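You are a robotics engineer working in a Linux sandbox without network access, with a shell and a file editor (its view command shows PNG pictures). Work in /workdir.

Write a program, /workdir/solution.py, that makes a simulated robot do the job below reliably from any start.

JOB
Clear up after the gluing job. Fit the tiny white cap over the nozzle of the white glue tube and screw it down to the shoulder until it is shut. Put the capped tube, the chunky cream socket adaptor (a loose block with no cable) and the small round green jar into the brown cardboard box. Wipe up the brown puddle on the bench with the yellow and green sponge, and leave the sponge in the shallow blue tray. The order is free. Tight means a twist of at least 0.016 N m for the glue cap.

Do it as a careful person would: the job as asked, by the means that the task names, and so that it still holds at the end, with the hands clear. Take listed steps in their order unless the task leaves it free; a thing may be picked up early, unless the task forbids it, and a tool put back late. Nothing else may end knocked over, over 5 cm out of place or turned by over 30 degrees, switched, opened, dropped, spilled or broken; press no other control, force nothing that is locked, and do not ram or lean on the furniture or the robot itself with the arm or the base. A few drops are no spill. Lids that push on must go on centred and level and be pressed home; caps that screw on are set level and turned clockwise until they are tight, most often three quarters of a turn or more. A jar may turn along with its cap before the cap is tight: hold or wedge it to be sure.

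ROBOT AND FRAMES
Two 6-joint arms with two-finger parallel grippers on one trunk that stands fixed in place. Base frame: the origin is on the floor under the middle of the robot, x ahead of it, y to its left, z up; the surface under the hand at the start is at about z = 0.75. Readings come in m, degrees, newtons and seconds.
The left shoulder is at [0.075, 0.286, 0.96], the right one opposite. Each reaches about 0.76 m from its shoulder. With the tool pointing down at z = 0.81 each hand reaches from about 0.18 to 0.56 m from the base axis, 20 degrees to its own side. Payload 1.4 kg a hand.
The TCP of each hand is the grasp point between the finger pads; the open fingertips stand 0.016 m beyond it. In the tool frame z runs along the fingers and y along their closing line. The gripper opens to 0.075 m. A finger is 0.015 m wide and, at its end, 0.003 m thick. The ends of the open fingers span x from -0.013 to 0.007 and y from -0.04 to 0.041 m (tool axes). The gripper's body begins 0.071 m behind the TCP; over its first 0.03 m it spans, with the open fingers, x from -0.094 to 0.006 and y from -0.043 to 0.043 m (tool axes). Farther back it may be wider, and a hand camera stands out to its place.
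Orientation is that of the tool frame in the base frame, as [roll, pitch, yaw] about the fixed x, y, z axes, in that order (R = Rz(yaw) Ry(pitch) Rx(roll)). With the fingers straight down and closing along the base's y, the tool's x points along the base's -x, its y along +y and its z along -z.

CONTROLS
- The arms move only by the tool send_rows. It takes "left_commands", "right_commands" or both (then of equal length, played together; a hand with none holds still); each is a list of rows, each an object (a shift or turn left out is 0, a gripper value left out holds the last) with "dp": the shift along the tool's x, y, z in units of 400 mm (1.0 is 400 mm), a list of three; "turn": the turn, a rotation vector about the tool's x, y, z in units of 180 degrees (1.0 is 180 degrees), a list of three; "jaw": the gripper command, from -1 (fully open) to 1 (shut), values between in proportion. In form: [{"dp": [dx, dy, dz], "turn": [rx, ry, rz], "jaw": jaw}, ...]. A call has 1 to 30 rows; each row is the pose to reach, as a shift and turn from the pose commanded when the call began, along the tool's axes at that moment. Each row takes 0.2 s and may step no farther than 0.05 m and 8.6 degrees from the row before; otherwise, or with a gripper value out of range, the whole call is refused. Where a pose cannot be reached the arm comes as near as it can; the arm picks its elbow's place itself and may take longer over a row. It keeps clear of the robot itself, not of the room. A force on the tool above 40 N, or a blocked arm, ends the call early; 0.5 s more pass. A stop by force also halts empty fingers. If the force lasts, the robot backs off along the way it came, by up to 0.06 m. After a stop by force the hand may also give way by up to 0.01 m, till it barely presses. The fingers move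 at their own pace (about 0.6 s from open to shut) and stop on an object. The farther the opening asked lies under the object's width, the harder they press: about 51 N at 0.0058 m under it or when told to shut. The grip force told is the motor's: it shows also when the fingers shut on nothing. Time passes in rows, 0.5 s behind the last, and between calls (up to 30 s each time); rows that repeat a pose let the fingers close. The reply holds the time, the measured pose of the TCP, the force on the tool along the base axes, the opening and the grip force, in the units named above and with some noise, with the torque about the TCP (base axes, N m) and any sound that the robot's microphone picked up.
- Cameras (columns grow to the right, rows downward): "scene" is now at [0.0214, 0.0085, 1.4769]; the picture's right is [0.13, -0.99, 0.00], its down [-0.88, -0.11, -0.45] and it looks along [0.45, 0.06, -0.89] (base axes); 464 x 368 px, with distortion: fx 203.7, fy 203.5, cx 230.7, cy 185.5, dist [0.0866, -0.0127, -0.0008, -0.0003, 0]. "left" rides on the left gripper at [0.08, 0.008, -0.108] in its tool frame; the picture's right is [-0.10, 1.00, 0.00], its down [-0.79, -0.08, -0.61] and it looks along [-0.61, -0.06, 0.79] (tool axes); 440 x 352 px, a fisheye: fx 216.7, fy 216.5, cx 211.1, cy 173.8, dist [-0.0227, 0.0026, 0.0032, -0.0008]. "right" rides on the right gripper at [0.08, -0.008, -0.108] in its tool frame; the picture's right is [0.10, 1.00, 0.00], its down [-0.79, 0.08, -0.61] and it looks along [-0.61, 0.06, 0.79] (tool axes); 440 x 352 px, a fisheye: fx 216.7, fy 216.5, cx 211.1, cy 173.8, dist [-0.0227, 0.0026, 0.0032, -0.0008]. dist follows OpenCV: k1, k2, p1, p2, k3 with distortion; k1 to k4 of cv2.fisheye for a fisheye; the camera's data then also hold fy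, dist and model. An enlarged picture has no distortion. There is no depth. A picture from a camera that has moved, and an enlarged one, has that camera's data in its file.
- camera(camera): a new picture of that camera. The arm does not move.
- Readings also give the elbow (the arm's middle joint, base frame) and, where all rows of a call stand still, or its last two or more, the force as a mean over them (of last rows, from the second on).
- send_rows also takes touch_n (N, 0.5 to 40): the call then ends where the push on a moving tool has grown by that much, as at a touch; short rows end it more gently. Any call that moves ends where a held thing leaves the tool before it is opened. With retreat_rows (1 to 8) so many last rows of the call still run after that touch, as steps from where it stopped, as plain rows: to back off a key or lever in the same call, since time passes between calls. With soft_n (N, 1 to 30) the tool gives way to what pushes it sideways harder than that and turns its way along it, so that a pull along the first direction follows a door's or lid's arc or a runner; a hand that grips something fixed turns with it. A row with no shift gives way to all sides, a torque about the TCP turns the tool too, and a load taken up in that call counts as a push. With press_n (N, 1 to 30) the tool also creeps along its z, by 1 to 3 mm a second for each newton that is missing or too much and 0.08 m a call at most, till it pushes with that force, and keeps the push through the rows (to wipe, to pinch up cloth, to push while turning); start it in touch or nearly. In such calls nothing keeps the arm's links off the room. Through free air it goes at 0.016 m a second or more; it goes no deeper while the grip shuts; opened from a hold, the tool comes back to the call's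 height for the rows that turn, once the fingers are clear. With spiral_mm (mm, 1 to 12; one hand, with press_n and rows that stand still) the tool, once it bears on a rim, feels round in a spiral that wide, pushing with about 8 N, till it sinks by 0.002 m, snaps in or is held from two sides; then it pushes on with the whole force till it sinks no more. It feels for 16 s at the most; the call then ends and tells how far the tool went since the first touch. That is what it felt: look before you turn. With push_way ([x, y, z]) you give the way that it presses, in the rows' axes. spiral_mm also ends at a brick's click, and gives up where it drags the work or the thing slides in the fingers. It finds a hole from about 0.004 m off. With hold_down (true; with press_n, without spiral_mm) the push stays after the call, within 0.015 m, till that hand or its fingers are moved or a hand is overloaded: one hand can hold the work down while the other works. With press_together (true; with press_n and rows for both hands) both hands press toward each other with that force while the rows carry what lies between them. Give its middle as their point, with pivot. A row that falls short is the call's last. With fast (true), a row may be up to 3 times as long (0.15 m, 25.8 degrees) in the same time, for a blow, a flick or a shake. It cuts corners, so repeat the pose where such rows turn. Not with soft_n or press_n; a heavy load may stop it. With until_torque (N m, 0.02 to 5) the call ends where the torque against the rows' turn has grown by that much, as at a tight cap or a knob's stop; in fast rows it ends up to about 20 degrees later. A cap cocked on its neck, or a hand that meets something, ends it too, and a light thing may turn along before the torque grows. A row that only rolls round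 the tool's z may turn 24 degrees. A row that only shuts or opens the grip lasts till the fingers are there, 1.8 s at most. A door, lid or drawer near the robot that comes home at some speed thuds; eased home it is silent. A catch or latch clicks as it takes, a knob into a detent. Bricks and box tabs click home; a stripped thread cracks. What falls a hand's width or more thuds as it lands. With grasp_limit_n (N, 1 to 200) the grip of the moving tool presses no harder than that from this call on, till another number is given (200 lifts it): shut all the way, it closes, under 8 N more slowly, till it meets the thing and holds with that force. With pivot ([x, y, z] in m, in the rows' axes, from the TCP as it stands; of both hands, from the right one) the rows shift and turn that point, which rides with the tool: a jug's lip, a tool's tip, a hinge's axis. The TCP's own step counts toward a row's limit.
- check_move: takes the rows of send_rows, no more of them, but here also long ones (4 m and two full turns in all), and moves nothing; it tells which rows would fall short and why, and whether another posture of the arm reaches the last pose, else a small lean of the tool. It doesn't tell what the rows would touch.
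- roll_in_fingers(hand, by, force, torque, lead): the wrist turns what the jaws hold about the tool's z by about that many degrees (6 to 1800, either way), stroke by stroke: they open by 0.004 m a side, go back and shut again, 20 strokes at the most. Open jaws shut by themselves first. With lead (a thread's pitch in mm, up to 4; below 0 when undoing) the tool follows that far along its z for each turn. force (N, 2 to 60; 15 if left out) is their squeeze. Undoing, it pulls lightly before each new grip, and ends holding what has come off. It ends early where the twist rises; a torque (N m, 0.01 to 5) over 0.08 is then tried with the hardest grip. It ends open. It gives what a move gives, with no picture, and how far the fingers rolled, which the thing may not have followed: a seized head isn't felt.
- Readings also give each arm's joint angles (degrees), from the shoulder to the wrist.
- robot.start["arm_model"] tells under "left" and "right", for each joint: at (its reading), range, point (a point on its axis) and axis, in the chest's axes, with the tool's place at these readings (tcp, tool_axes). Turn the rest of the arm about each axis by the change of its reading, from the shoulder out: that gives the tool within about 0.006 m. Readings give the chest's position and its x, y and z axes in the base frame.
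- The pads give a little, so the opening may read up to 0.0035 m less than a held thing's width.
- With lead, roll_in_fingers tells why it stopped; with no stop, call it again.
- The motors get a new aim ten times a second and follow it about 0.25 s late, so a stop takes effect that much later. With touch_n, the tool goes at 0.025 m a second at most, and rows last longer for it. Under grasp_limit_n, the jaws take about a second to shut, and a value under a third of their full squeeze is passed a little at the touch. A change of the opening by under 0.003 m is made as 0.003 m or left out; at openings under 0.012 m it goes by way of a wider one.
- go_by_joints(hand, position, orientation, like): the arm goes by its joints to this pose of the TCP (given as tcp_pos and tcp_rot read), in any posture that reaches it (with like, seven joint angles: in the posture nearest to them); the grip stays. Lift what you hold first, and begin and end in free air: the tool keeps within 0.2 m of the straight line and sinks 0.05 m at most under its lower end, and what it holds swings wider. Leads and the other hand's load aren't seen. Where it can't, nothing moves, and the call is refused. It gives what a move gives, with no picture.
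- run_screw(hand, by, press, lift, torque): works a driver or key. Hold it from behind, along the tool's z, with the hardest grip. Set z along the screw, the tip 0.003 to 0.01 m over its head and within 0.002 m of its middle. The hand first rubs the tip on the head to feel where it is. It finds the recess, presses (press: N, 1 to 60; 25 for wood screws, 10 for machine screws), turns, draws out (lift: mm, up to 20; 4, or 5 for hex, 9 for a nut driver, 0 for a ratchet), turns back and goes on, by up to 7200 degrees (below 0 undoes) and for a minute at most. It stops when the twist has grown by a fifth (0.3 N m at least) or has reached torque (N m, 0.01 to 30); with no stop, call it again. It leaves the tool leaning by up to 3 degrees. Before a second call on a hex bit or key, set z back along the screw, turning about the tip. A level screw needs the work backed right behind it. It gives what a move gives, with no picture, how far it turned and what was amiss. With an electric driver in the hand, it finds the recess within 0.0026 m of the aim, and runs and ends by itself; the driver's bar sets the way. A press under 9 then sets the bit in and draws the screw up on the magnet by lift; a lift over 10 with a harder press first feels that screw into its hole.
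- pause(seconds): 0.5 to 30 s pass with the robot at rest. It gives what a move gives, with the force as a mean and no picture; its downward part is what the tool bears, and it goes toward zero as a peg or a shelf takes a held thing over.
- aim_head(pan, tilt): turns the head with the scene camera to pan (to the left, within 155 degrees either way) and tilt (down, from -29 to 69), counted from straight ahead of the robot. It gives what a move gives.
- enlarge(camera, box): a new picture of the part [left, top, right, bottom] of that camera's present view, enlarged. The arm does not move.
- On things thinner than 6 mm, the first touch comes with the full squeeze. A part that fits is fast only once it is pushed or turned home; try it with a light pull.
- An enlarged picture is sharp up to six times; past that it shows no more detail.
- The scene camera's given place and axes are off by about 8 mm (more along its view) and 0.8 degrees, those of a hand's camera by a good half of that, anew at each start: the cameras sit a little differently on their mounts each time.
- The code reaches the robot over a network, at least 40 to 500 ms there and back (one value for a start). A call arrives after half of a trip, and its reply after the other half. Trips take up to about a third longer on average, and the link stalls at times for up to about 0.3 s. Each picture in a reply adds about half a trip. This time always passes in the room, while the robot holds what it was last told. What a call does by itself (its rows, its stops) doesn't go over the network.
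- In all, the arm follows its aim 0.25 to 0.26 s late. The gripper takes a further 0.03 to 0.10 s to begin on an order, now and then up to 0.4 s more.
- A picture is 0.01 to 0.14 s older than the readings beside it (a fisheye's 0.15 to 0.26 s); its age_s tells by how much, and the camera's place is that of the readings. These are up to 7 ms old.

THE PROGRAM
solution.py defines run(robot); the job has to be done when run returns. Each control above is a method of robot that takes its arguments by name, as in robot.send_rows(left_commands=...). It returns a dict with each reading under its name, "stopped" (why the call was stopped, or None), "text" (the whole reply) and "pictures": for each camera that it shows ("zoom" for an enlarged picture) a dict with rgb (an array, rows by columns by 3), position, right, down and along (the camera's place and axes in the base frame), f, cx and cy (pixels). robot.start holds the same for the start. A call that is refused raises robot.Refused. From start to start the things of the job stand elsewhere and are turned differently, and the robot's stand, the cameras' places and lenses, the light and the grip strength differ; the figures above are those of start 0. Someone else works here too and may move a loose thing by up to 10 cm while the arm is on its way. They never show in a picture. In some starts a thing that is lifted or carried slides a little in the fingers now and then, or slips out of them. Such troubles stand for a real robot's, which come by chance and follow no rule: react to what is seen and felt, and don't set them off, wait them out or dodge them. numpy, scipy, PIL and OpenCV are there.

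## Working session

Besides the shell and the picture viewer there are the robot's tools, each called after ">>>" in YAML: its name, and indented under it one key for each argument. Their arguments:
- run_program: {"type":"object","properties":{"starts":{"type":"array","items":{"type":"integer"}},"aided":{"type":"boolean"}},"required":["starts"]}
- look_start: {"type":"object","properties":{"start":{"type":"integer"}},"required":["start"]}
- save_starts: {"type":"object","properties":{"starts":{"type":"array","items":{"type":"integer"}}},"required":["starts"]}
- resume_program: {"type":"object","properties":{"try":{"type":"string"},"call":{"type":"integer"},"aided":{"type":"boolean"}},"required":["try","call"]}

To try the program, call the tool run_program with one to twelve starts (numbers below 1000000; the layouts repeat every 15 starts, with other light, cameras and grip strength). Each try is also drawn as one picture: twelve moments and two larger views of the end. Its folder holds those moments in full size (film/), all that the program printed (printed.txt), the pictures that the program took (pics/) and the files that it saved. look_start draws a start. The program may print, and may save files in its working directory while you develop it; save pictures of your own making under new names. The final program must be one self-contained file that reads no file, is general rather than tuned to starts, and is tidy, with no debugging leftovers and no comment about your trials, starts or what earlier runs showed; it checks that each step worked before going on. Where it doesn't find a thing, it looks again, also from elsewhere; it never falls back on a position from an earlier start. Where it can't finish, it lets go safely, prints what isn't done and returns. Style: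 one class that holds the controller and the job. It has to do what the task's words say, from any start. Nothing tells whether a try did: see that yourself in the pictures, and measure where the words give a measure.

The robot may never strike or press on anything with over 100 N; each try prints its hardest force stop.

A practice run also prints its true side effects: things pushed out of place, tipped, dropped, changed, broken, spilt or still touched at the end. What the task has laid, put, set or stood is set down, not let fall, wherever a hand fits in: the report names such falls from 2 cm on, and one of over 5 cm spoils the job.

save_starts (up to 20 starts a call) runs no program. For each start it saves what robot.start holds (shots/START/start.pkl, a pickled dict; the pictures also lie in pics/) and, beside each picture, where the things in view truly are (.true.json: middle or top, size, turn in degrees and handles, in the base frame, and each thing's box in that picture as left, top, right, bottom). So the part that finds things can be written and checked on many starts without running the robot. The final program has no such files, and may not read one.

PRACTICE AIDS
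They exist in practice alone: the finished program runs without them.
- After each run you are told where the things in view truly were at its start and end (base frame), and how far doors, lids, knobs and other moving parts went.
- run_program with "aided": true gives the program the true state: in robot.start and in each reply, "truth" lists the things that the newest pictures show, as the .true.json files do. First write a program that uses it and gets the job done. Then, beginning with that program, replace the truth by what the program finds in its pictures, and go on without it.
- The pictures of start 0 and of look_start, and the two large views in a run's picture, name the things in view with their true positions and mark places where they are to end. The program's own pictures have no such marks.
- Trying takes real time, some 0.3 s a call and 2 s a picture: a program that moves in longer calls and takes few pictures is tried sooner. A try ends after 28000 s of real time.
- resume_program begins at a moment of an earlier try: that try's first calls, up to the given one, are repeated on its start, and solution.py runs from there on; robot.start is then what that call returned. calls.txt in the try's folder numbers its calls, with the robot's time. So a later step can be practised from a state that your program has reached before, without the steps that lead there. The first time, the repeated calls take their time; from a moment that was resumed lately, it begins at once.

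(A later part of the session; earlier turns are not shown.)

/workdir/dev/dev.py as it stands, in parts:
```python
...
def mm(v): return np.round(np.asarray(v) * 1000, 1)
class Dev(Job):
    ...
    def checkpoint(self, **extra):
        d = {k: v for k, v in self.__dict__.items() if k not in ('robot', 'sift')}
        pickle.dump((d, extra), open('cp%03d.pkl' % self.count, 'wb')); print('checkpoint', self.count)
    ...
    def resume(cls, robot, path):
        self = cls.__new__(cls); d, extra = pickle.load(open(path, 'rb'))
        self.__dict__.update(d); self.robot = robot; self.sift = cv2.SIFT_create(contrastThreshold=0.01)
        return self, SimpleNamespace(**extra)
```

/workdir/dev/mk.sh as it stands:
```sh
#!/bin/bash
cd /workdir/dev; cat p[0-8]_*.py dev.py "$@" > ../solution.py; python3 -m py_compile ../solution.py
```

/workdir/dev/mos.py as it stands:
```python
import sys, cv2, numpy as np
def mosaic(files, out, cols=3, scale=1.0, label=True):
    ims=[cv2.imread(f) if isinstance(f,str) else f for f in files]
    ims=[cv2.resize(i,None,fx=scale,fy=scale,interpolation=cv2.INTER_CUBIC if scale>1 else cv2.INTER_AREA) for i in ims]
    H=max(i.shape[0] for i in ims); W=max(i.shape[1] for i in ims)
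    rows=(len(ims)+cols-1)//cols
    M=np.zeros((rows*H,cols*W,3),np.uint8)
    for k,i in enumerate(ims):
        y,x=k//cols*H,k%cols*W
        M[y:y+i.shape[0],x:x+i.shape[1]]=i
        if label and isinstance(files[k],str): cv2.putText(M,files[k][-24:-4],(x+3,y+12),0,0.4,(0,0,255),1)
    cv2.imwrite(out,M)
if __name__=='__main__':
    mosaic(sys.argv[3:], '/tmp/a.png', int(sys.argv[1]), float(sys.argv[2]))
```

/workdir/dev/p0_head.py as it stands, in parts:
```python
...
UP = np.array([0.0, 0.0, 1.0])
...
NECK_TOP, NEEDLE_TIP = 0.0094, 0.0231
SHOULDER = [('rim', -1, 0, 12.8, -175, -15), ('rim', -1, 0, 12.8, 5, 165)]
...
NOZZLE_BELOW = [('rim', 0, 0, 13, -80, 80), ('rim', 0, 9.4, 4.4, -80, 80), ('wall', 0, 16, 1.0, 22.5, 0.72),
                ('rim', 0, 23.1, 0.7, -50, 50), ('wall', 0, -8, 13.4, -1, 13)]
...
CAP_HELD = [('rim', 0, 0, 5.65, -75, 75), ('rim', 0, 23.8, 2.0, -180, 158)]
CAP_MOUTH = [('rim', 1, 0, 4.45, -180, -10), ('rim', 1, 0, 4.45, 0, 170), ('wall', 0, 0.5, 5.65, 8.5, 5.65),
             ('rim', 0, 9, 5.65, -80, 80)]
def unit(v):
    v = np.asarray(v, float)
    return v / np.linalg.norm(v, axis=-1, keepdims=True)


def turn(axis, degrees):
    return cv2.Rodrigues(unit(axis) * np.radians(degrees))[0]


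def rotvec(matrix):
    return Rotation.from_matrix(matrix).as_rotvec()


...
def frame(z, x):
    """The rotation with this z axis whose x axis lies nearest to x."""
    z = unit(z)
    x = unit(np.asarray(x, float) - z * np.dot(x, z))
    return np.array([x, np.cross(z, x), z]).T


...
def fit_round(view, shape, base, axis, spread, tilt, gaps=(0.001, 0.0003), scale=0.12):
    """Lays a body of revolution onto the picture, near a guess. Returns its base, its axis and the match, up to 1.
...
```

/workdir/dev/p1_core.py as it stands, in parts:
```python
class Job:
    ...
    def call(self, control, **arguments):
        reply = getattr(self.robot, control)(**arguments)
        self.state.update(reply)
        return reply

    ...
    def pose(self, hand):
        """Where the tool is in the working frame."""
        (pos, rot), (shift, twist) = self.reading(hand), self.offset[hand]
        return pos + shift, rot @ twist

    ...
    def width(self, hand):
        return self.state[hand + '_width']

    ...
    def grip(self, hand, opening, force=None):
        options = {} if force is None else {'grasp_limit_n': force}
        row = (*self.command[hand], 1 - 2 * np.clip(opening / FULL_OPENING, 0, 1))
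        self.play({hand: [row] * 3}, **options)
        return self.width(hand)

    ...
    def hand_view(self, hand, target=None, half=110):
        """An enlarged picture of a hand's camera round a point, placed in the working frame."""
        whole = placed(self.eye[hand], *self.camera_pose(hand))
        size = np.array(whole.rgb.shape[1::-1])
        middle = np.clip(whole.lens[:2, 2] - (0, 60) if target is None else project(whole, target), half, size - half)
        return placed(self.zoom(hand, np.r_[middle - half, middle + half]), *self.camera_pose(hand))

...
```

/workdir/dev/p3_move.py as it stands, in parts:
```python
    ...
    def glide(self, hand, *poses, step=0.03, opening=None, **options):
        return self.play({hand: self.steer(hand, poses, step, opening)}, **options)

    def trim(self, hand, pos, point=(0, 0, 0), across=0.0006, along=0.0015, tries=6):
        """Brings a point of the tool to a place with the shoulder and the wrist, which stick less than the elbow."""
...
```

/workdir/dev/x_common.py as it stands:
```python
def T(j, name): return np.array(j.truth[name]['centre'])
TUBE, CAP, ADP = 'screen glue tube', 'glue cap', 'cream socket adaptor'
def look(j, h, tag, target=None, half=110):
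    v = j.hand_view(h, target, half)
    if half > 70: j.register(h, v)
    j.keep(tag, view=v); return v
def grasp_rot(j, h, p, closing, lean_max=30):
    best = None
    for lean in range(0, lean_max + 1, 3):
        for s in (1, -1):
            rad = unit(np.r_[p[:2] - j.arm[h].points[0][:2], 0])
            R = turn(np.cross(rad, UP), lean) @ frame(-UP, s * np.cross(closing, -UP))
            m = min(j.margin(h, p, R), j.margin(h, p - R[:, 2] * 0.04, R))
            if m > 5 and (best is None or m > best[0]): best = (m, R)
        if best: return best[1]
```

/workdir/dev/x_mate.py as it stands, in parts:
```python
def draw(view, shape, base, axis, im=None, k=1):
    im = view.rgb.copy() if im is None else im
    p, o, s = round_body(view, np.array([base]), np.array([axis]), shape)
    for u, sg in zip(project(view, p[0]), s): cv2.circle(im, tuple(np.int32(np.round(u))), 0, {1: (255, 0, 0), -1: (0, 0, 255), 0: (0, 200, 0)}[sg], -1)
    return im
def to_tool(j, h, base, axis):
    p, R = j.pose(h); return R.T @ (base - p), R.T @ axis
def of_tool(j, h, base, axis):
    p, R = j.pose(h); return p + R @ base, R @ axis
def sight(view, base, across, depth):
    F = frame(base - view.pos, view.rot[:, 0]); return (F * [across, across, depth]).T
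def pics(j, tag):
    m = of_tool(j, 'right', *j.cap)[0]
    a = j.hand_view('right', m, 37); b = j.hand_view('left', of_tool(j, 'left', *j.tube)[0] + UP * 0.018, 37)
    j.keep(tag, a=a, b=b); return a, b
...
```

>>> resume_program:
  try: "011_start0"
  call: 89
  aided: true

```text
start 0: the program ran to its end; ended at 188 s after 33 calls; force stops 0; side effects: glue is still touched; glue/cap is still touched; sponge was laid on the spill, not wiped over it; picture: runs/013_start0/film.png
truly, at the start (base frame, m): screen glue tube middle [0.5, -0.058, 0.796], turned 89.0 degrees; box for repaired phones middle [0.429, 0.378, 0.78], turned 37.0 degrees; cream socket adaptor middle [0.5, -0.064, 0.769], turned 90.0 degrees; flux jar middle [0.52, 0.07, 0.762], turned 90.0 degrees; sponge middle [0.402, -0.338, 0.766]; parts tray top [0.52, -0.29, 0.751], turned 88.0 degrees; green flux lid middle [0.52, 0.07, 0.771], turned 90.0 degrees; parts tray middle [0.52, -0.29, 0.759], turned 90.0 degrees; yellow screwdriver middle [0.613, -0.178, 0.756], turned 87.0 degrees; hot air heat knob middle [0.569, -0.402, 0.808], turned to -0.0 degrees (shut -120.0, open 120.0); hot air station flex middle [0.613, -0.032, 0.757]; red screwdriver middle [0.636, -0.188, 0.756], turned 98.0 degrees; hot air station plug middle [0.61, 0.2, 0.783], turned 90.0 degrees; hot air switch middle [0.574, -0.445, 0.807], turned to 12.0 degrees (shut 12.0, open -12.0)
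truly, at the end (base frame, m): screen glue tube middle [0.386, -0.123, 0.805], turned 128.0 degrees; box for repaired phones middle [0.429, 0.378, 0.78], turned 37.0 degrees; cream socket adaptor middle [0.51, -0.064, 0.769], turned 91.0 degrees; sponge middle [0.402, -0.338, 0.766]; parts tray top [0.52, -0.29, 0.751], turned 88.0 degrees; glue cap middle [0.394, -0.134, 0.867], turned 78.0 degrees; parts tray middle [0.52, -0.29, 0.759], turned 90.0 degrees; green flux lid middle [0.52, 0.07, 0.771], turned 90.0 degrees; yellow screwdriver middle [0.613, -0.178, 0.756], turned 87.0 degrees; hot air station flex middle [0.613, -0.032, 0.757]; red screwdriver middle [0.636, -0.188, 0.756], turned 98.0 degrees; grey phone battery middle [0.645, 0.05, 0.753], turned 172.0 degrees; board brush middle [0.725, -0.17, 0.758], turned 94.0 degrees; blue phone battery middle [0.705, 0.025, 0.753], turned -160.0 degrees; hot air handpiece middle [0.684, -0.338, 0.795], turned -180.0 degrees; hot air cradle middle [0.693, -0.338, 0.78], turned 90.0 degrees
truly, parts that move: hot air heat knob turns from -120 (shut) to 120 (open) degrees: -0 at the start, -0 to -0 on the way, -0 at the end; hot air switch turns from 12 (shut) to -12 (open) degrees: 12 at the start, 12 to 12 on the way, 12 at the end
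 0.2, 3.8] w 0.0067 14.3  {'press_n': 3}
d q [0.92 0.75 0.77 0.51] d [ 1.1  1.3 -3.5] [-1.5  2.1  0. ] fused [ 0.3 -1.5  1.8] h 2.0 lat [ 0.1 -1.2 -0.2] tilt [2.2 3.  0.2] cap [ 0.8 -0.3 29.1] [-0.018  0.005 -1.   ] tube [-28.4   0.1   5.8] [-0.992  0.018 -0.121]
[ 377.6 -125.1  838.1]
  truth screen glue tube [0.388, -0.122, 0.806] yaw 129.0 tilt 11 [0.753, 0.859]
  truth glue cap [0.395, -0.133, 0.869] yaw 80.0 tilt 10 [0.858, 0.879]
checkpoint 113
#114 181s roll_in_fingers r at [ 396.  -136.9  892.4] err [ 2.6  0.7 10. ] F [0.1, -0.1, 0.9] w 0.0 21.9 the grip shut on nothing {'hand': 'right', 'by': 120, 'force': 15, 'torque': 0.03, 'lead': 1}
    TEXT ['fingers rolled: 1.0', 'strokes: 1', 'stopped: the grip shut on nothing']
e q [0.89 0.87 0.24 0.2 ] d [4.6 3.6 6. ] [4.1 4.1 7.3] fused [4.5 3.  7.7] h 7.6 lat [3.5 4.2 0.2] tilt [2.3 4.9 0.4] cap [ 0.8 -0.3 29.1] [-0.018  0.005 -1.   ] tube [-27.9   0.3   6.2] [-0.994  0.035 -0.107]
[ 377.  -124.7  837.5]
  truth screen glue tube [0.386, -0.123, 0.805] yaw 128.0 tilt 12 [0.753, 0.858]
  truth glue cap [0.394, -0.134, 0.867] yaw 78.0 tilt 12 [0.856, 0.878]
#117 184s roll_in_fingers r at [ 396.1 -136.8  892.5] err [0.1 0.1 0.1] F [0.0, -0.2, 0.5] w 0.0 21.5 the jaws are shut, and hold nothing {'hand': 'right', 'by': 120, 'force': 15, 'torque': 0.03, 'lead': 1}
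    TEXT ['fingers rolled: 0.0', 'strokes: 0', 'stopped: the jaws are shut, and hold nothing']
e q [0.88 0.88 0.17 0.21] d [4.5 3.9 6. ] [3.7 4.  7.3] fused [4.3 3.  7.8] h 7.8 lat [3.2 4.1 0.2] tilt [2.2 5.6 0.5] cap [ 0.8 -0.3 29.1] [-0.018  0.005 -1.   ] tube [-28.1   0.3   6.4] [-0.994  0.046 -0.102]
[ 377.  -124.7  837.5]
  truth screen glue tube [0.386, -0.123, 0.805] yaw 128.0 tilt 12 [0.753, 0.858]
  truth glue cap [0.394, -0.134, 0.867] yaw 78.0 tilt 12 [0.856, 0.878]
#120 187s roll_in_fingers r at [ 396.1 -136.8  892.5] err [0. 0. 0.] F [0.1, -2.0, 0.5] w 0.0 21.1 the jaws are shut, and hold nothing {'hand': 'right', 'by': 120, 'force': 15, 'torque': 0.03, 'lead': 1}
    TEXT ['fingers rolled: 0.0', 'strokes: 0', 'stopped: the jaws are shut, and hold nothing']
e q [0.9  0.88 0.23 0.21] d [4.5 4.1 5.5] [3.4 4.3 7. ] fused [4.2 2.9 7.7] h 7.8 lat [3.  4.  0.1] tilt [1.6 6.  0.6] cap [ 0.8 -0.3 29.1] [-0.018  0.005 -1.   ] tube [-28.3   0.3   6.6] [-0.993  0.058 -0.105]
[ 377.1 -124.8  837.5]
  truth screen glue tube [0.386, -0.123, 0.805] yaw 128.0 tilt 12 [0.753, 0.858]
  truth glue cap [0.394, -0.134, 0.867] yaw 78.0 tilt 12 [0.856, 0.878]
```

```bash
cd /workdir/dev; python3 mos.py 2 0.7 ../runs/013_start0/m*.png; head -14 ../runs/013_start0/printed.txt | cut -c1-200
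```

```text
a q [0.92 0.83 0.82 0.77] d [0.9 1.3 2.6] [-0.1  1.3  3.8] fused [0.5 0.3 4.4] h 4.4 lat [0.2 0.8 0.1] tilt [0.9 2.8 0.3] cap [ 0.8 -0.3 29.1] [-0.018  0.005 -1.   ] tube [-28.7   0.    5.5] [-0.991  
#92 101s send_rows r at [ 394.8 -142.6  897.6] err [-1.  -0.7  1.8] F [-4.8, -3.6, -0.3] w 0.0069 15.3  
#93 102s send_rows r at [ 395.9 -142.2  898.5] err [-0.3 -2.   0.3] F [0.6, 1.6, -0.8] w 0.0069 15.2  
#94 103s send_rows r at [ 394.2 -142.2  898.4] err [-0.2 -1.  -1.1] F [-3.3, -0.9, -0.5] w 0.0069 15.4  
#95 104s send_rows r at [ 395.5 -142.2  898.3] err [-1.6 -0.2 -0.5] F [-2.1, -0.8, -1.1] w 0.0069 14.6  
#96 105s send_rows r at [ 395.3 -141.7  898.4] err [-0.6 -1.3 -0.6] F [0.7, 0.4, -0.5] w 0.0069 15.5  
   trim [ 0.1 -0.  -0.5]
b q [0.9  0.71 0.73 0.55] d [ 0.3  0.5 -0.2] [-0.6  0.5  1. ] fused [-0.  -0.5  1.6] h 1.6 lat [-0.1 -0.4 -0. ] tilt [-1.4 -0.2  0.1] cap [ 0.8 -0.3 29.1] [-0.018  0.005 -1.   ] tube [-29.5   0.1   5.
#99 107s send_rows r at [ 396.4 -140.4  896.1] err [-0.4 -1.5  3.5] F [-0.2, -1.2, 1.6] w 0.0069 14.4  
#100 108s send_rows r at [ 395.5 -141.2  896.8] err [ 1.5 -1.3 -0.4] F [0.8, 0.4, -0.9] w 0.0067 14.3  
#101 109s send_rows r at [ 396.3 -141.5  895.6] err [ 1.  -2.2  4.2] F [1.0, 0.3, 1.8] w 0.0067 14.4  
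#102 110s send_rows r at [ 396.  -141.6  896. ] err [ 1.9 -1.4 -0.7] F [1.1, -0.1, 0.6] w 0.0067 14.3  
#103 110s send_rows r at [ 396.  -141.6  896. ] err [ 1.9 -1.4 -1. ] F [0.8, 0.2, 0.2] w 0.0067 14.3  
#104 111s send_rows r at [ 396.  -141.6  896. ] err [ 1.9 -1.4 -1. ] F [1.0, 1.3, 0.3] w 0.0067 14.0  
```

View /tmp/a.png

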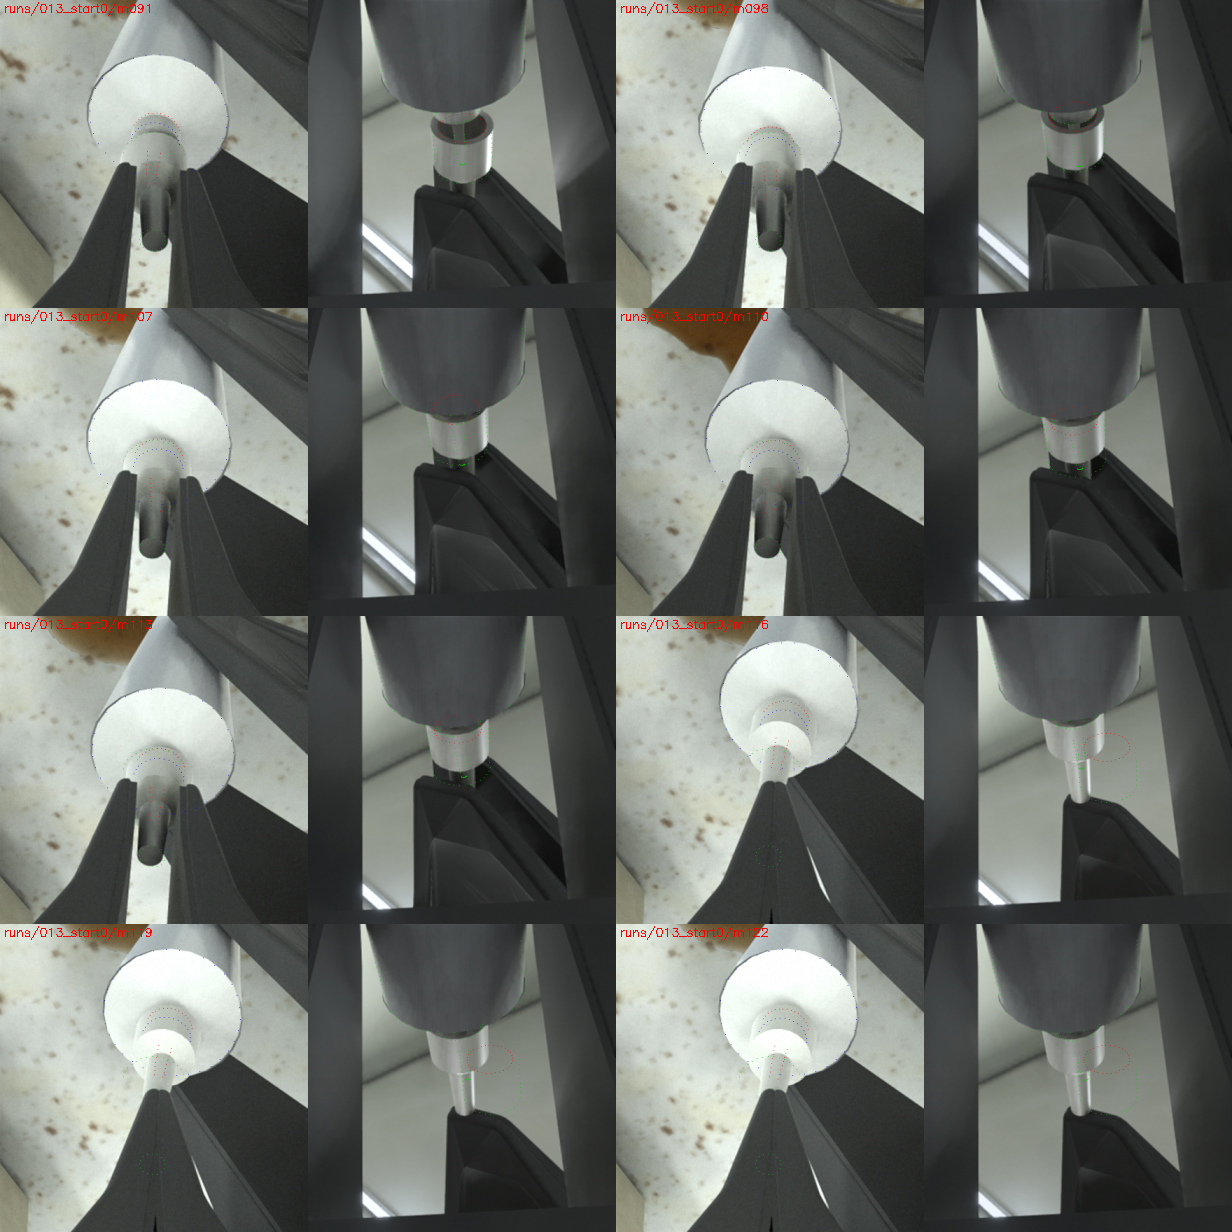

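```bash
cd /workdir/dev; sed -n 15,30p ../runs/013_start0/printed.txt | cut -c1-230; tail -16 ../runs/013_start0/calls.txt | tr '\n' ';'
```

```text
#105 112s send_rows r at [ 396.  -141.6  896. ] err [ 1.9 -1.4 -1. ] F [0.9, 0.5, 0.0] w 0.0067 14.9  
   trim [-1.   1.1 -1.1]
c q [0.87 0.71 0.8  0.5 ] d [ 0.9  0.7 -2.3] [-0.7  0.7 -0.8] fused [ 0.3 -0.9  0.4] h 0.5 lat [ 0.3 -0.9 -0.1] tilt [1.  0.6 0. ] cap [ 0.8 -0.3 29.1] [-0.018  0.005 -1.   ] tube [-28.9   0.1   6.3] [-0.992  0.006 -0.123]
checkpoint 107
#108 116s send_rows r at [ 394.6 -139.   887.6] err [ 0.5  1.2 -9.4] F [0.6, 0.2, 4.2] w 0.0067 14.3  {'press_n': 3}
d q [0.89 0.73 0.8  0.52] d [ 0.9  1.2 -3.4] [-1.4  2.   0. ] fused [ 0.2 -1.3  1.6] h 1.7 lat [ 0.  -1.  -0.1] tilt [1.4 2.4 0.2] cap [ 0.8 -0.3 29.1] [-0.018  0.005 -1.   ] tube [-28.4   0.1   5.9] [-0.992  0.02  -0.124]
[ 378.9 -126.4  843.1]
  truth screen glue tube [0.39, -0.124, 0.811] yaw 129.0 tilt 10 [0.758, 0.864]
  truth glue cap [0.396, -0.134, 0.874] yaw 80.0 tilt 9 [0.863, 0.884]
#111 120s send_rows r at [ 393.4 -137.6  882.4] err [-1.2  1.4 -5.2] F [-0.1, 0.2, 3.8] w 0.0067 14.3  {'press_n': 3}
d q [0.92 0.75 0.77 0.51] d [ 1.1  1.3 -3.5] [-1.5  2.1  0. ] fused [ 0.3 -1.5  1.8] h 2.0 lat [ 0.1 -1.2 -0.2] tilt [2.2 3.  0.2] cap [ 0.8 -0.3 29.1] [-0.018  0.005 -1.   ] tube [-28.4   0.1   5.8] [-0.992  0.018 -0.121]
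[ 377.6 -125.1  838.1]
  truth screen glue tube [0.388, -0.122, 0.806] yaw 129.0 tilt 11 [0.753, 0.859]
  truth glue cap [0.395, -0.133, 0.869] yaw 80.0 tilt 10 [0.858, 0.879]
checkpoint 113
#114 181s roll_in_fingers r at [ 396.  -136.9  892.4] err [ 2.6  0.7 10. ] F [0.1, -0.1, 0.9] w 0.0 21.9 the grip shut on nothing {'hand': 'right', 'by': 120, 'force': 15, 'torque': 0.03, 'lead': 1}
107 112.9 s enlarge;108 116.5 s send_rows;109 116.7 s enlarge;110 117.0 s enlarge;111 120.3 s send_rows;112 120.5 s enlarge;113 120.8 s enlarge;114 180.6 s roll_in_fingers;115 180.8 s enlarge;116 181.1 s enlarge;117 183.9 s roll_in_fingers;118 184.2 s enlarge;119 184.4 s enlarge;120 187.3 s roll_in_fingers;121 187.5 s enlarge;122 187.8 s enlarge;
```

```bash
cd /workdir/dev; python3 - <<'E'
s=open('p0_head.py').read()
s=s.replace("CAP_MOUTH =","CAP_SIDE = [('wall', 0, 0.5, 5.65, 8.5, 5.65), ('rim', 0, 9, 5.65, -80, 80), ('rim', 0, 0, 5.65, -80, 80)]\nCAP_MOUTH =")
open('p0_head.py','w').write(s)
E
cat >> x_mate.py <<'E'
def seat(j, tag):
    a, b = pics(j, tag)
    tl, al = of_tool(j, 'left', *j.tube)
    tl, al, ql = fit_round(b, NOZZLE_BELOW[:1] + NOZZLE_BELOW[4:], tl, al, sight(b, tl, 0.001, 0.0001), 0.5, (0.001, 0.0003))
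    j.tube = to_tool(j, 'left', tl, al)
    c = tl + al * NECK_TOP
    cl, xl, q = fit_round(b, CAP_SIDE, c, al, frame(al, b.rot[:, 0]).T * [[0.0007], [0.00001], [0.002]], 0.5, (0.0006, 0.0002))
    cap, tube = j.truth[CAP], j.truth[TUBE]
    print(tag, 'q', round(ql, 2), round(q, 2), 'h %.2f' % ((cl - c) @ al * 1000), 'side %.2f' % ((cl - c) @ b.rot[:, 0] * 1000), 'left', mm(j.pose('left')[0]), 'truth d', mm(np.subtract(cap['centre'], tube['centre'])), 'yaw', cap['yaw'], tube['yaw'], 'tilt', cap['tilt'], tube['tilt'])
    cv2.imwrite('m%03d.png' % j.count, np.hstack([a.rgb, draw(b, CAP_SIDE, cl, xl, draw(b, NOZZLE_BELOW[:1] + NOZZLE_BELOW[4:], tl, al))])[..., ::-1])
def arc(pos, rot, point, degrees, sink=0.0):
    n = int(abs(degrees) / 7.5) + 1; c = pos + rot @ point; out = []
    for k in range(1, n + 1):
        R = rot @ turn(UP, degrees * k / n); out.append((c + rot[:, 2] * sink * k / n - R @ point, R))
    return out
E
cat > e10.py <<'E'
def run(robot):
    j, x = Dev.resume(robot, '/workdir/runs/013_start0/cp107.pkl'); j.verbose = False
    seat(j, 's')
    pos, rot = j.pose('right'); pt = j.cap[0] * [1, 1, 0]
    for k in range(9):
        a = 50 if k == 0 else 75
        st = j.glide('right', *arc(pos, rot, pt, a, 0.0005))
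        print('turned', st, mm(j.pose('right')[0]), j.state['right_ft_torque'], j.state['left_ft_torque'], j.state['right_ft_force'], j.width('right'), [l for l in j.state['text'].split('\n') if 'sound' in l or 'crack' in l])
        seat(j, 's')
        pos, rot = j.pose('right')
        j.grip('right', 0.016)
        back = arc(pos, rot, pt, -75); j.glide('right', *back); pos, rot = back[-1]
        e = j.trim('right', pos)
        j.grip('right', 0, 15); print('   regrip', mm(e), j.width('right'), j.state['right_gripper_force'])
        pos, rot = j.pose('right')
    j.checkpoint()
E
./mk.sh x_common.py x_mate.py e10.py
```

```text
(no output)
```

>>> resume_program:
  try: "013_start0"
  call: 107
  aided: true

```text
start 0: the program ran to its end; ended at 220 s after 71 calls; force stops 0; side effects: glue is still touched; sponge was laid on the spill, not wiped over it; picture: runs/014_start0/film.png
truly, at the start (base frame, m): screen glue tube middle [0.5, -0.058, 0.796], turned 89.0 degrees; box for repaired phones middle [0.429, 0.378, 0.78], turned 37.0 degrees; cream socket adaptor middle [0.5, -0.064, 0.769], turned 90.0 degrees; flux jar middle [0.52, 0.07, 0.762], turned 90.0 degrees; sponge middle [0.402, -0.338, 0.766]; parts tray top [0.52, -0.29, 0.751], turned 88.0 degrees; green flux lid middle [0.52, 0.07, 0.771], turned 90.0 degrees; parts tray middle [0.52, -0.29, 0.759], turned 90.0 degrees; yellow screwdriver middle [0.613, -0.178, 0.756], turned 87.0 degrees; hot air heat knob middle [0.569, -0.402, 0.808], turned to -0.0 degrees (shut -120.0, open 120.0); hot air station flex middle [0.613, -0.032, 0.757]; red screwdriver middle [0.636, -0.188, 0.756], turned 98.0 degrees; hot air station plug middle [0.61, 0.2, 0.783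], turned 90.0 degrees; hot air switch middle [0.574, -0.445, 0.807], turned to 12.0 degrees (shut 12.0, open -12.0)
truly, at the end (base frame, m): screen glue tube middle [0.39, -0.126, 0.812], turned 129.0 degrees; box for repaired phones middle [0.429, 0.378, 0.78], turned 37.0 degrees; cream socket adaptor middle [0.51, -0.064, 0.769], turned 91.0 degrees; flux jar middle [0.52, 0.07, 0.762], turned 90.0 degrees; sponge middle [0.402, -0.338, 0.766]; parts tray top [0.52, -0.29, 0.751], turned 88.0 degrees; glue cap middle [0.398, -0.137, 0.872], turned 87.0 degrees; parts tray middle [0.52, -0.29, 0.759], turned 90.0 degrees; green flux lid middle [0.52, 0.07, 0.771], turned 90.0 degrees; yellow screwdriver middle [0.613, -0.178, 0.756], turned 87.0 degrees; hot air station flex middle [0.613, -0.032, 0.757]; red screwdriver middle [0.636, -0.188, 0.756], turned 98.0 degrees; grey phone battery middle [0.645, 0.05, 0.753], turned 172.0 degrees; board brush middle [0.725, -0.17, 0.758], turned 94.0 degrees; blue phone battery middle [0.705, 0.025, 0.753], turned -160.0 degrees; hot air handpiece middle [0.684, -0.338, 0.795], turned -180.0 degrees
truly, parts that move: hot air heat knob turns from -120 (shut) to 120 (open) degrees: -0 at the start, -0 to -0 on the way, -0 at the end; hot air switch turns from 12 (shut) to -12 (open) degrees: 12 at the start, 12 to 12 on the way, 12 at the end
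s q 0.89 0.74 h -1.64 side -0.21 left [ 380.4 -128.6  850.6] truth d [ 5. -7. 63.] yaw 80.0 129.0 tilt 8 8
turned None [ 397.  -141.1  896.3] [0.03, -0.05, 0.09] [0.12, 0.02, 0.05] [-2.7, -0.3, -1.5] 0.0067 []
s q 0.82 0.66 h -1.53 side -0.33 left [ 380.3 -128.7  850. ] truth d [ 5. -9. 63.] yaw 31.0 128.0 tilt 8 8
   regrip [ 0.3 -0.  -0. ] 0.0061 15.0
turned None [ 398.  -140.7  897.1] [0.0, 0.13, 0.09] [-0.05, -0.16, 0.05] [7.2, 3.9, 1.1] 0.0061 []
s q 0.81 0.55 h -2.27 side -0.51 left [ 379.9 -128.6  848.8] truth d [ 5. -7. 62.] yaw -44.0 128.0 tilt 8 8
   regrip [-0.2 -0.1 -0.1] 0.0051 18.3
turned None [ 398.7 -141.5  897.8] [0.05, 0.11, 0.05] [0.01, -0.07, 0.0] [5.5, 2.2, 1.2] 0.0051 []
s q 0.84 0.44 h -2.59 side -0.25 left [ 380.1 -128.4  848.3] truth d [ 5. -9. 62.] yaw -120.0 128.0 tilt 8 8
   regrip [ 0.1 -0.1 -0.6] 0.0045 17.4
turned None [ 398.9 -141.7  898.5] [0.03, 0.09, 0.09] [-0.04, -0.07, 0.02] [6.4, 2.3, 0.8] 0.0043 []
s q 0.84 0.31 h -2.98 side -0.11 left [ 380.  -128.4  848. ] truth d [ 6. -9. 61.] yaw 162.0 128.0 tilt 9 9
   regrip [ 0.4  0.1 -0.8] 0.0038 17.9
turned None [ 400.5 -142.2  899.4] [0.01, 0.13, 0.08] [-0.01, -0.05, 0.01] [4.8, 1.2, 1.1] 0.0037 []
s q 0.83 0.26 h -3.64 side -0.12 left [ 380.1 -128.5  847.4] truth d [ 6. -9. 61.] yaw 87.0 128.0 tilt 9 10
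   regrip [-0.4  0.5 -0.4] 0.0 25.7
turned None [ 398.8 -143.7  899.2] [-0.01, -0.02, 0.07] [0.07, 0.01, -0.01] [0.6, 1.7, -1.8] 0.0 []
s q 0.81 0.24 h -2.65 side 0.34 left [ 379.8 -127.4  844.2] truth d [  9. -12.  60.] yaw 88.0 129.0 tilt 13 13
   regrip [-0.1  0.3 -0.7] 0.0 20.9
turned None [ 399.  -145.1  899.1] [0.03, -0.07, 0.04] [0.08, 0.01, 0.0] [0.6, 0.4, -1.9] 0.0 []
s q 0.8 0.25 h -2.55 side 0.37 left [ 379.8 -127.5  844.3] truth d [  9. -11.  60.] yaw 88.0 129.0 tilt 13 13
   regrip [ 0.2  0.7 -0.9] 0.0 28.7
turned None [ 398.5 -146.3  898.8] [0.05, 0.07, 0.07] [0.05, 0.03, 0.02] [4.9, 2.5, -0.4] 0.0 []
s q 0.81 0.23 h -2.58 side 0.47 left [ 379.8 -127.6  844.3] truth d [  9. -11.  60.] yaw 87.0 129.0 tilt 13 13
   regrip [ 0.2 -0.   0.1] 0.0 28.5
turned None [ 398.9 -146.6  899. ] [0.03, 0.0, 0.05] [0.06, 0.03, 0.01] [1.0, 0.0, -0.2] 0.0 []
s q 0.81 0.22 h -2.58 side 0.56 left [ 379.8 -127.7  844.3] truth d [  9. -11.  60.] yaw 87.0 129.0 tilt 13 13
   regrip [-0.4  1.2 -0. ] 0.0 28.5
checkpoint 178
```

```bash
cd /workdir/dev; python3 mos.py 2 0.6 ../runs/014_start0/m*.png
```

```text
(no output)
```

View /tmp/a.png

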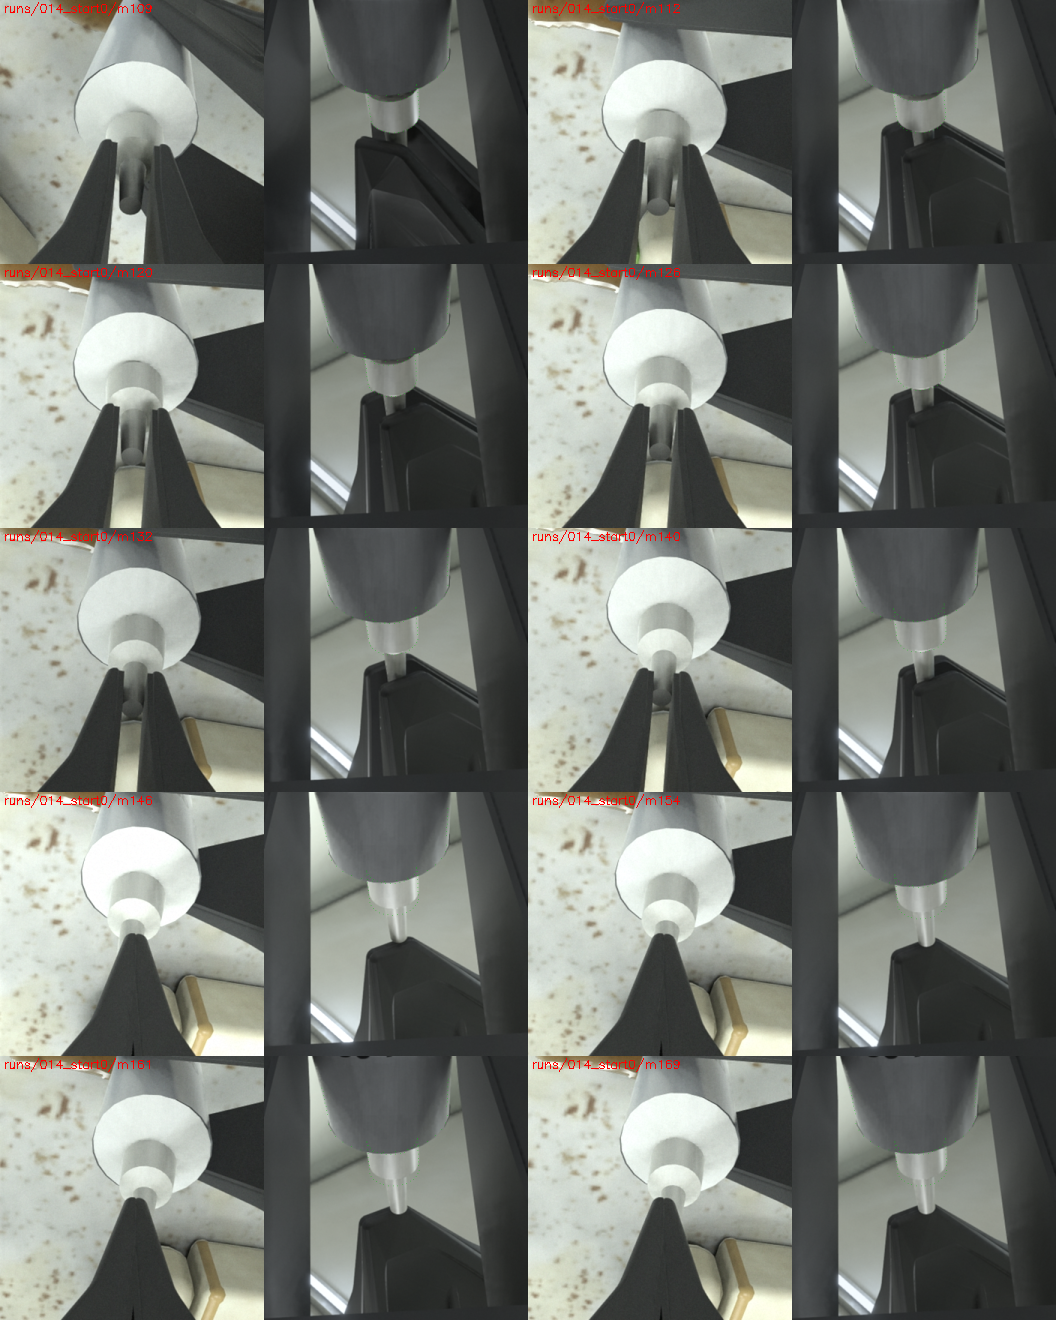

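```bash
cd /workdir/dev; cat >> x_mate.py <<'E'
def rim(j, spread=0.002):
    tl, al = of_tool(j, 'left', *j.tube)
    a = j.hand_view('right', tl + j.link[0] + al * 0.01, 37)
    tr, ar, q = fit_round(a, SHOULDER, tl + j.link[0], unit(al + j.link[1]), spread, 0, (0.0008, 0.0003, 0.00015))
    j.link = tr - tl, j.link[1]
    return tr, ar, q
E
cat > e10.py <<'E'
def run(robot):
    j, x = Dev.resume(robot, '/workdir/runs/013_start0/cp107.pkl'); j.verbose = False
    seat(j, 's'); tr, ar, q = rim(j); print(mm(to_tool(j, 'right', tr, ar)[0]), q)
    pos, rot = j.pose('right'); pt = np.array([0.0008, -0.0003, 0.0355]); rot0 = rot @ turn(UP, -25)
    for k in range(9):
        a = 50 if k == 0 else 75
        st = j.glide('right', *arc(pos, rot, pt, a, 0.0005))
        print('turned', st, mm(j.pose('right')[0]), j.state['right_ft_torque'], j.state['left_ft_torque'], j.state['right_ft_force'], j.width('right'), [l for l in j.state['text'].split('\n') if 'sound' in l or 'crack' in l])
        seat(j, 's')
        pos, rot = j.pose('right')
        j.grip('right', 0.018)
        back = arc(pos, rot, pt, -75); j.glide('right', *back)
        tr, ar, q = rim(j); print('   rim', mm(to_tool(j, 'right', tr, ar)[0]), np.round(to_tool(j, 'right', tr, ar)[1], 3), round(q, 2), mm(j.link[0]))
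        e = j.trim('right', tr, pt, along=0.001)
        if k in (4, 6): j.checkpoint()
        j.grip('right', 0, 15); print('   regrip', mm(e), j.width('right'), j.state['right_gripper_force'])
        pos, rot = j.pose('right')
    j.checkpoint()
E
./mk.sh x_common.py x_mate.py e10.py
```

```text
(no output)
```

>>> resume_program:
  try: "013_start0"
  call: 107
  aided: true

```text
start 0: the program ran to its end; ended at 236 s after 92 calls; force stops 0; side effects: glue is still touched; glue/cap is still touched; sponge was laid on the spill, not wiped over it; picture: runs/015_start0/film.png
truly, at the start (base frame, m): screen glue tube middle [0.5, -0.058, 0.796], turned 89.0 degrees; box for repaired phones middle [0.429, 0.378, 0.78], turned 37.0 degrees; cream socket adaptor middle [0.5, -0.064, 0.769], turned 90.0 degrees; flux jar middle [0.52, 0.07, 0.762], turned 90.0 degrees; sponge middle [0.402, -0.338, 0.766]; parts tray top [0.52, -0.29, 0.751], turned 88.0 degrees; green flux lid middle [0.52, 0.07, 0.771], turned 90.0 degrees; parts tray middle [0.52, -0.29, 0.759], turned 90.0 degrees; yellow screwdriver middle [0.613, -0.178, 0.756], turned 87.0 degrees; hot air heat knob middle [0.569, -0.402, 0.808], turned to -0.0 degrees (shut -120.0, open 120.0); hot air station flex middle [0.613, -0.032, 0.757]; red screwdriver middle [0.636, -0.188, 0.756], turned 98.0 degrees; hot air station plug middle [0.61, 0.2, 0.783], turned 90.0 degrees; hot air switch middle [0.574, -0.445, 0.807], turned to 12.0 degrees (shut 12.0, open -12.0)
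truly, at the end (base frame, m): screen glue tube middle [0.389, -0.127, 0.811], turned 128.0 degrees; box for repaired phones middle [0.429, 0.378, 0.78], turned 37.0 degrees; cream socket adaptor middle [0.51, -0.064, 0.769], turned 91.0 degrees; flux jar middle [0.52, 0.07, 0.762], turned 90.0 degrees; sponge middle [0.402, -0.338, 0.766]; parts tray top [0.52, -0.29, 0.751], turned 88.0 degrees; glue cap middle [0.394, -0.135, 0.872], turned 80.0 degrees; parts tray middle [0.52, -0.29, 0.759], turned 90.0 degrees; green flux lid middle [0.52, 0.07, 0.771], turned 90.0 degrees; yellow screwdriver middle [0.613, -0.178, 0.756], turned 87.0 degrees; hot air station flex middle [0.613, -0.032, 0.757]; red screwdriver middle [0.636, -0.188, 0.756], turned 98.0 degrees; grey phone battery middle [0.645, 0.05, 0.753], turned 172.0 degrees; board brush middle [0.725, -0.17, 0.758], turned 94.0 degrees; blue phone battery middle [0.705, 0.025, 0.753], turned -160.0 degrees; hot air handpiece middle [0.684, -0.338, 0.795], turned -180.0 degrees
truly, parts that move: hot air heat knob turns from -120 (shut) to 120 (open) degrees: -0 at the start, -0 to -0 on the way, -0 at the end; hot air switch turns from 12 (shut) to -12 (open) degrees: 12 at the start, 12 to 12 on the way, 12 at the end
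9 []
s q 0.82 0.49 h -2.23 side -1.08 left [ 380.4 -128.7  849.4] truth d [ 5. -8. 62.] yaw -44.0 128.0 tilt 7 7
   rim [ 4.4  0.5 37.6] [-0.015 -0.044 -0.999] 0.86 [  5.2  -1.4 -15.8]
   regrip [-0.3  0.2  0.5] 0.0061 16.6
turned None [ 395.6 -142.   896.5] [0.04, 0.07, 0.05] [0.04, -0.03, 0.04] [0.6, 1.2, -0.4] 0.0059 []
s q 0.84 0.47 h -2.56 side -1.04 left [ 380.3 -129.   849. ] truth d [ 5. -8. 62.] yaw -120.0 128.0 tilt 8 7
   rim [ 3.7 -1.1 36.7] [-0.024 -0.045 -0.999] 0.84 [  5.2  -1.  -15.6]
   regrip [-0.5  0.4 -0.9] 0.0053 16.4
turned None [ 394.6 -142.4  897.2] [-0.07, 0.04, 0.05] [0.04, -0.05, 0.0] [7.4, 5.2, 1.4] 0.0053 []
s q 0.86 0.43 h -2.24 side -0.73 left [ 380.  -129.3  848.6] truth d [ 4. -7. 61.] yaw 165.0 128.0 tilt 7 7
   rim [ 2.5 -0.4 38.3] [-0.019 -0.054 -0.998] 0.79 [  5.2  -0.4 -16. ]
   regrip [-0.1 -0.6  0.2] 0.0056 15.7
turned None [ 395.1 -141.9  895.2] [0.02, 0.09, 0.09] [0.04, 0.0, -0.03] [3.1, 1.9, -0.1] 0.0056 []
s q 0.85 0.41 h -3.08 side -1.12 left [ 379.8 -129.2  848.1] truth d [ 4. -7. 61.] yaw 87.0 128.0 tilt 7 7
   rim [ 4.7  0.7 37.2] [-0.036 -0.047 -0.998] 0.79 [  5.1  -0.2 -16.5]
checkpoint 157
   regrip [-0.1 -0.2  0.1] 0.0054 16.0
turned None [ 395.  -141.9  896.6] [-0.04, 0.06, 0.07] [0.01, -0.02, -0.01] [6.4, 1.8, 0.8] 0.0048 []
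s q 0.86 0.33 h -2.83 side -1.24 left [ 379.6 -128.9  847.1] truth d [ 5. -8. 61.] yaw 79.0 128.0 tilt 7 7
   rim [ 4.6 -0.7 38.9] [-0.025 -0.041 -0.999] 0.82 [  4.8  -0.  -16.2]
   regrip [ 0.4 -0.1  0.1] 0.0054 16.6
turned None [ 395.4 -141.8  894.6] [0.04, 0.06, 0.08] [-0.02, -0.03, -0.03] [6.5, 3.3, 1.1] 0.0048 []
s q 0.89 0.35 h -2.72 side -1.00 left [ 379.4 -128.5  845.3] truth d [ 5. -8. 61.] yaw 79.0 128.0 tilt 8 8
   rim [ 4.1  0.4 39.7] [-0.017 -0.048 -0.999] 0.83 [  4.8  -0.1 -15.9]
checkpoint 178
   regrip [ 0.   0.3 -0.3] 0.0053 16.1
turned None [ 395.2 -141.6  894. ] [-0.02, 0.12, 0.09] [0.02, -0.02, 0.0] [5.6, 2.0, 1.1] 0.0046 []
s q 0.92 0.35 h -2.77 side -1.00 left [ 379.  -128.3  844.4] truth d [ 6. -8. 61.] yaw 79.0 128.0 tilt 8 8
   rim [ 4.1  0.7 39.3] [-0.013 -0.042 -0.999] 0.83 [  4.9  -0.3 -16. ]
   regrip [ 0.5 -0.1  0.3] 0.0054 16.3
turned None [ 394.3 -141.6  892.2] [0.1, 0.01, 0.05] [0.1, 0.08, 0.06] [2.2, 2.1, 1.0] 0.0048 []
s q 0.92 0.39 h -2.64 side -0.95 left [ 379.4 -127.4  843.2] truth d [ 5. -8. 61.] yaw 79.0 128.0 tilt 8 8
   rim [ 2.7  0.2 39.2] [-0.006 -0.036 -0.999] 0.81 [  4.2  -0.1 -16.3]
   regrip [ 0.3  0.2 -0.5] 0.0053 16.8
checkpoint 199
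```

```bash
cd /workdir/dev; python3 mos.py 2 0.5 ../runs/015_start0/m*.png;  head -8 ../runs/015_start0/printed.txt | cut -c1-200
```

```text
s q 0.89 0.74 h -1.57 side -0.23 left [ 380.4 -128.6  850.6] truth d [ 5. -7. 63.] yaw 80.0 129.0 tilt 8 8
[ 2.2  0.3 35.2] 0.691323666266067
turned None [ 397.5 -141.2  896.7] [0.04, 0.13, 0.1] [-0.03, -0.08, 0.04] [6.9, 1.1, 1.4] 0.0067 []
s q 0.82 0.62 h -1.93 side -0.89 left [ 380.3 -128.6  850.3] truth d [ 5. -8. 63.] yaw 31.0 129.0 tilt 8 8
   rim [ 3.6  0.7 35.9] [-0.02  -0.042 -0.999] 0.89 [  6.   -1.1 -15.1]
   regrip [-0.1 -0.3 -0.2] 0.0059 16.4
turned None [ 395.9 -141.1  897.7] [0.06, 0.15, 0.06] [-0.04, -0.13, 0.04] [7.4, 3.5, 1.2] 0.0059 []
s q 0.82 0.49 h -2.23 side -1.08 left [ 380.4 -128.7  849.4] truth d [ 5. -8. 62.] yaw -44.0 128.0 tilt 7 7
```

View /tmp/a.png

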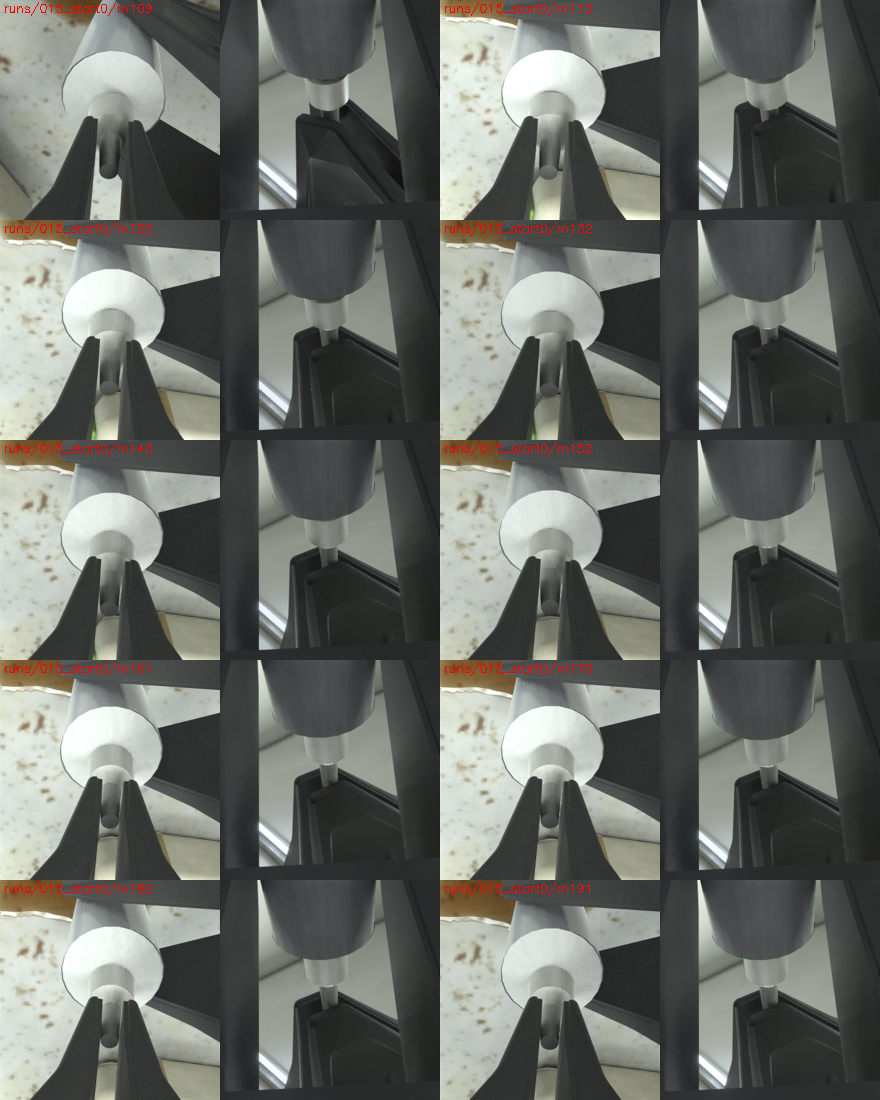

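```bash
cd /workdir/dev; cat > e10.py <<'E'
def run(robot):
    j, x = Dev.resume(robot, '/workdir/runs/013_start0/cp107.pkl'); j.verbose = False
    tr, ar, q = rim(j)
    pos, rot = j.pose('right'); pt = np.array([0.0008, -0.0003, 0.0345]); start = rot @ turn(UP, -25)
    for k, (f, tq) in enumerate([(15, .02), (15, .02), (15, .03), (15, .03), (15, .03), (15, .02), (15, .03), (15, .05), (8, .02), (30, .05), (30, .1), (200, .1), (200, .3), (200, .3)]):
        if k: j.grip('right', 0, f)
        pos, rot = j.pose('right'); w = j.width('right')
        a = 50 if k == 0 else 75
        st = j.glide('right', *arc(pos, rot, pt, a, 0.0005), until_torque=tq)
        done = np.degrees(rotvec(rot.T @ j.pose('right')[1])[2])
        txt = [l[:150] for l in j.state['text'].split('\n') if not l.startswith(('left_', 'right_', 'left joints', 'right joints', 'chest', 'head', 'clock'))]
        r = j.call('pause', seconds=1)
        tr, ar, q = rim(j)
        print(f, tq, 'turned %.0f' % done, 'w', w, j.width('right'), j.state['right_gripper_force'], r['right_ft_torque'], 'yaw', j.truth[CAP]['yaw'], txt)
        pos, rot = j.pose('right')
        j.grip('right', 0.018)
        back = arc(pos, rot, pt, np.degrees(rotvec(rot.T @ start)[2])); j.glide('right', *back)
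        tr, ar, q = rim(j)
        e = j.trim('right', tr, pt, along=0.001)
    seat(j, 's')
E
./mk.sh x_common.py x_mate.py e10.py
```

```text
(no output)
```

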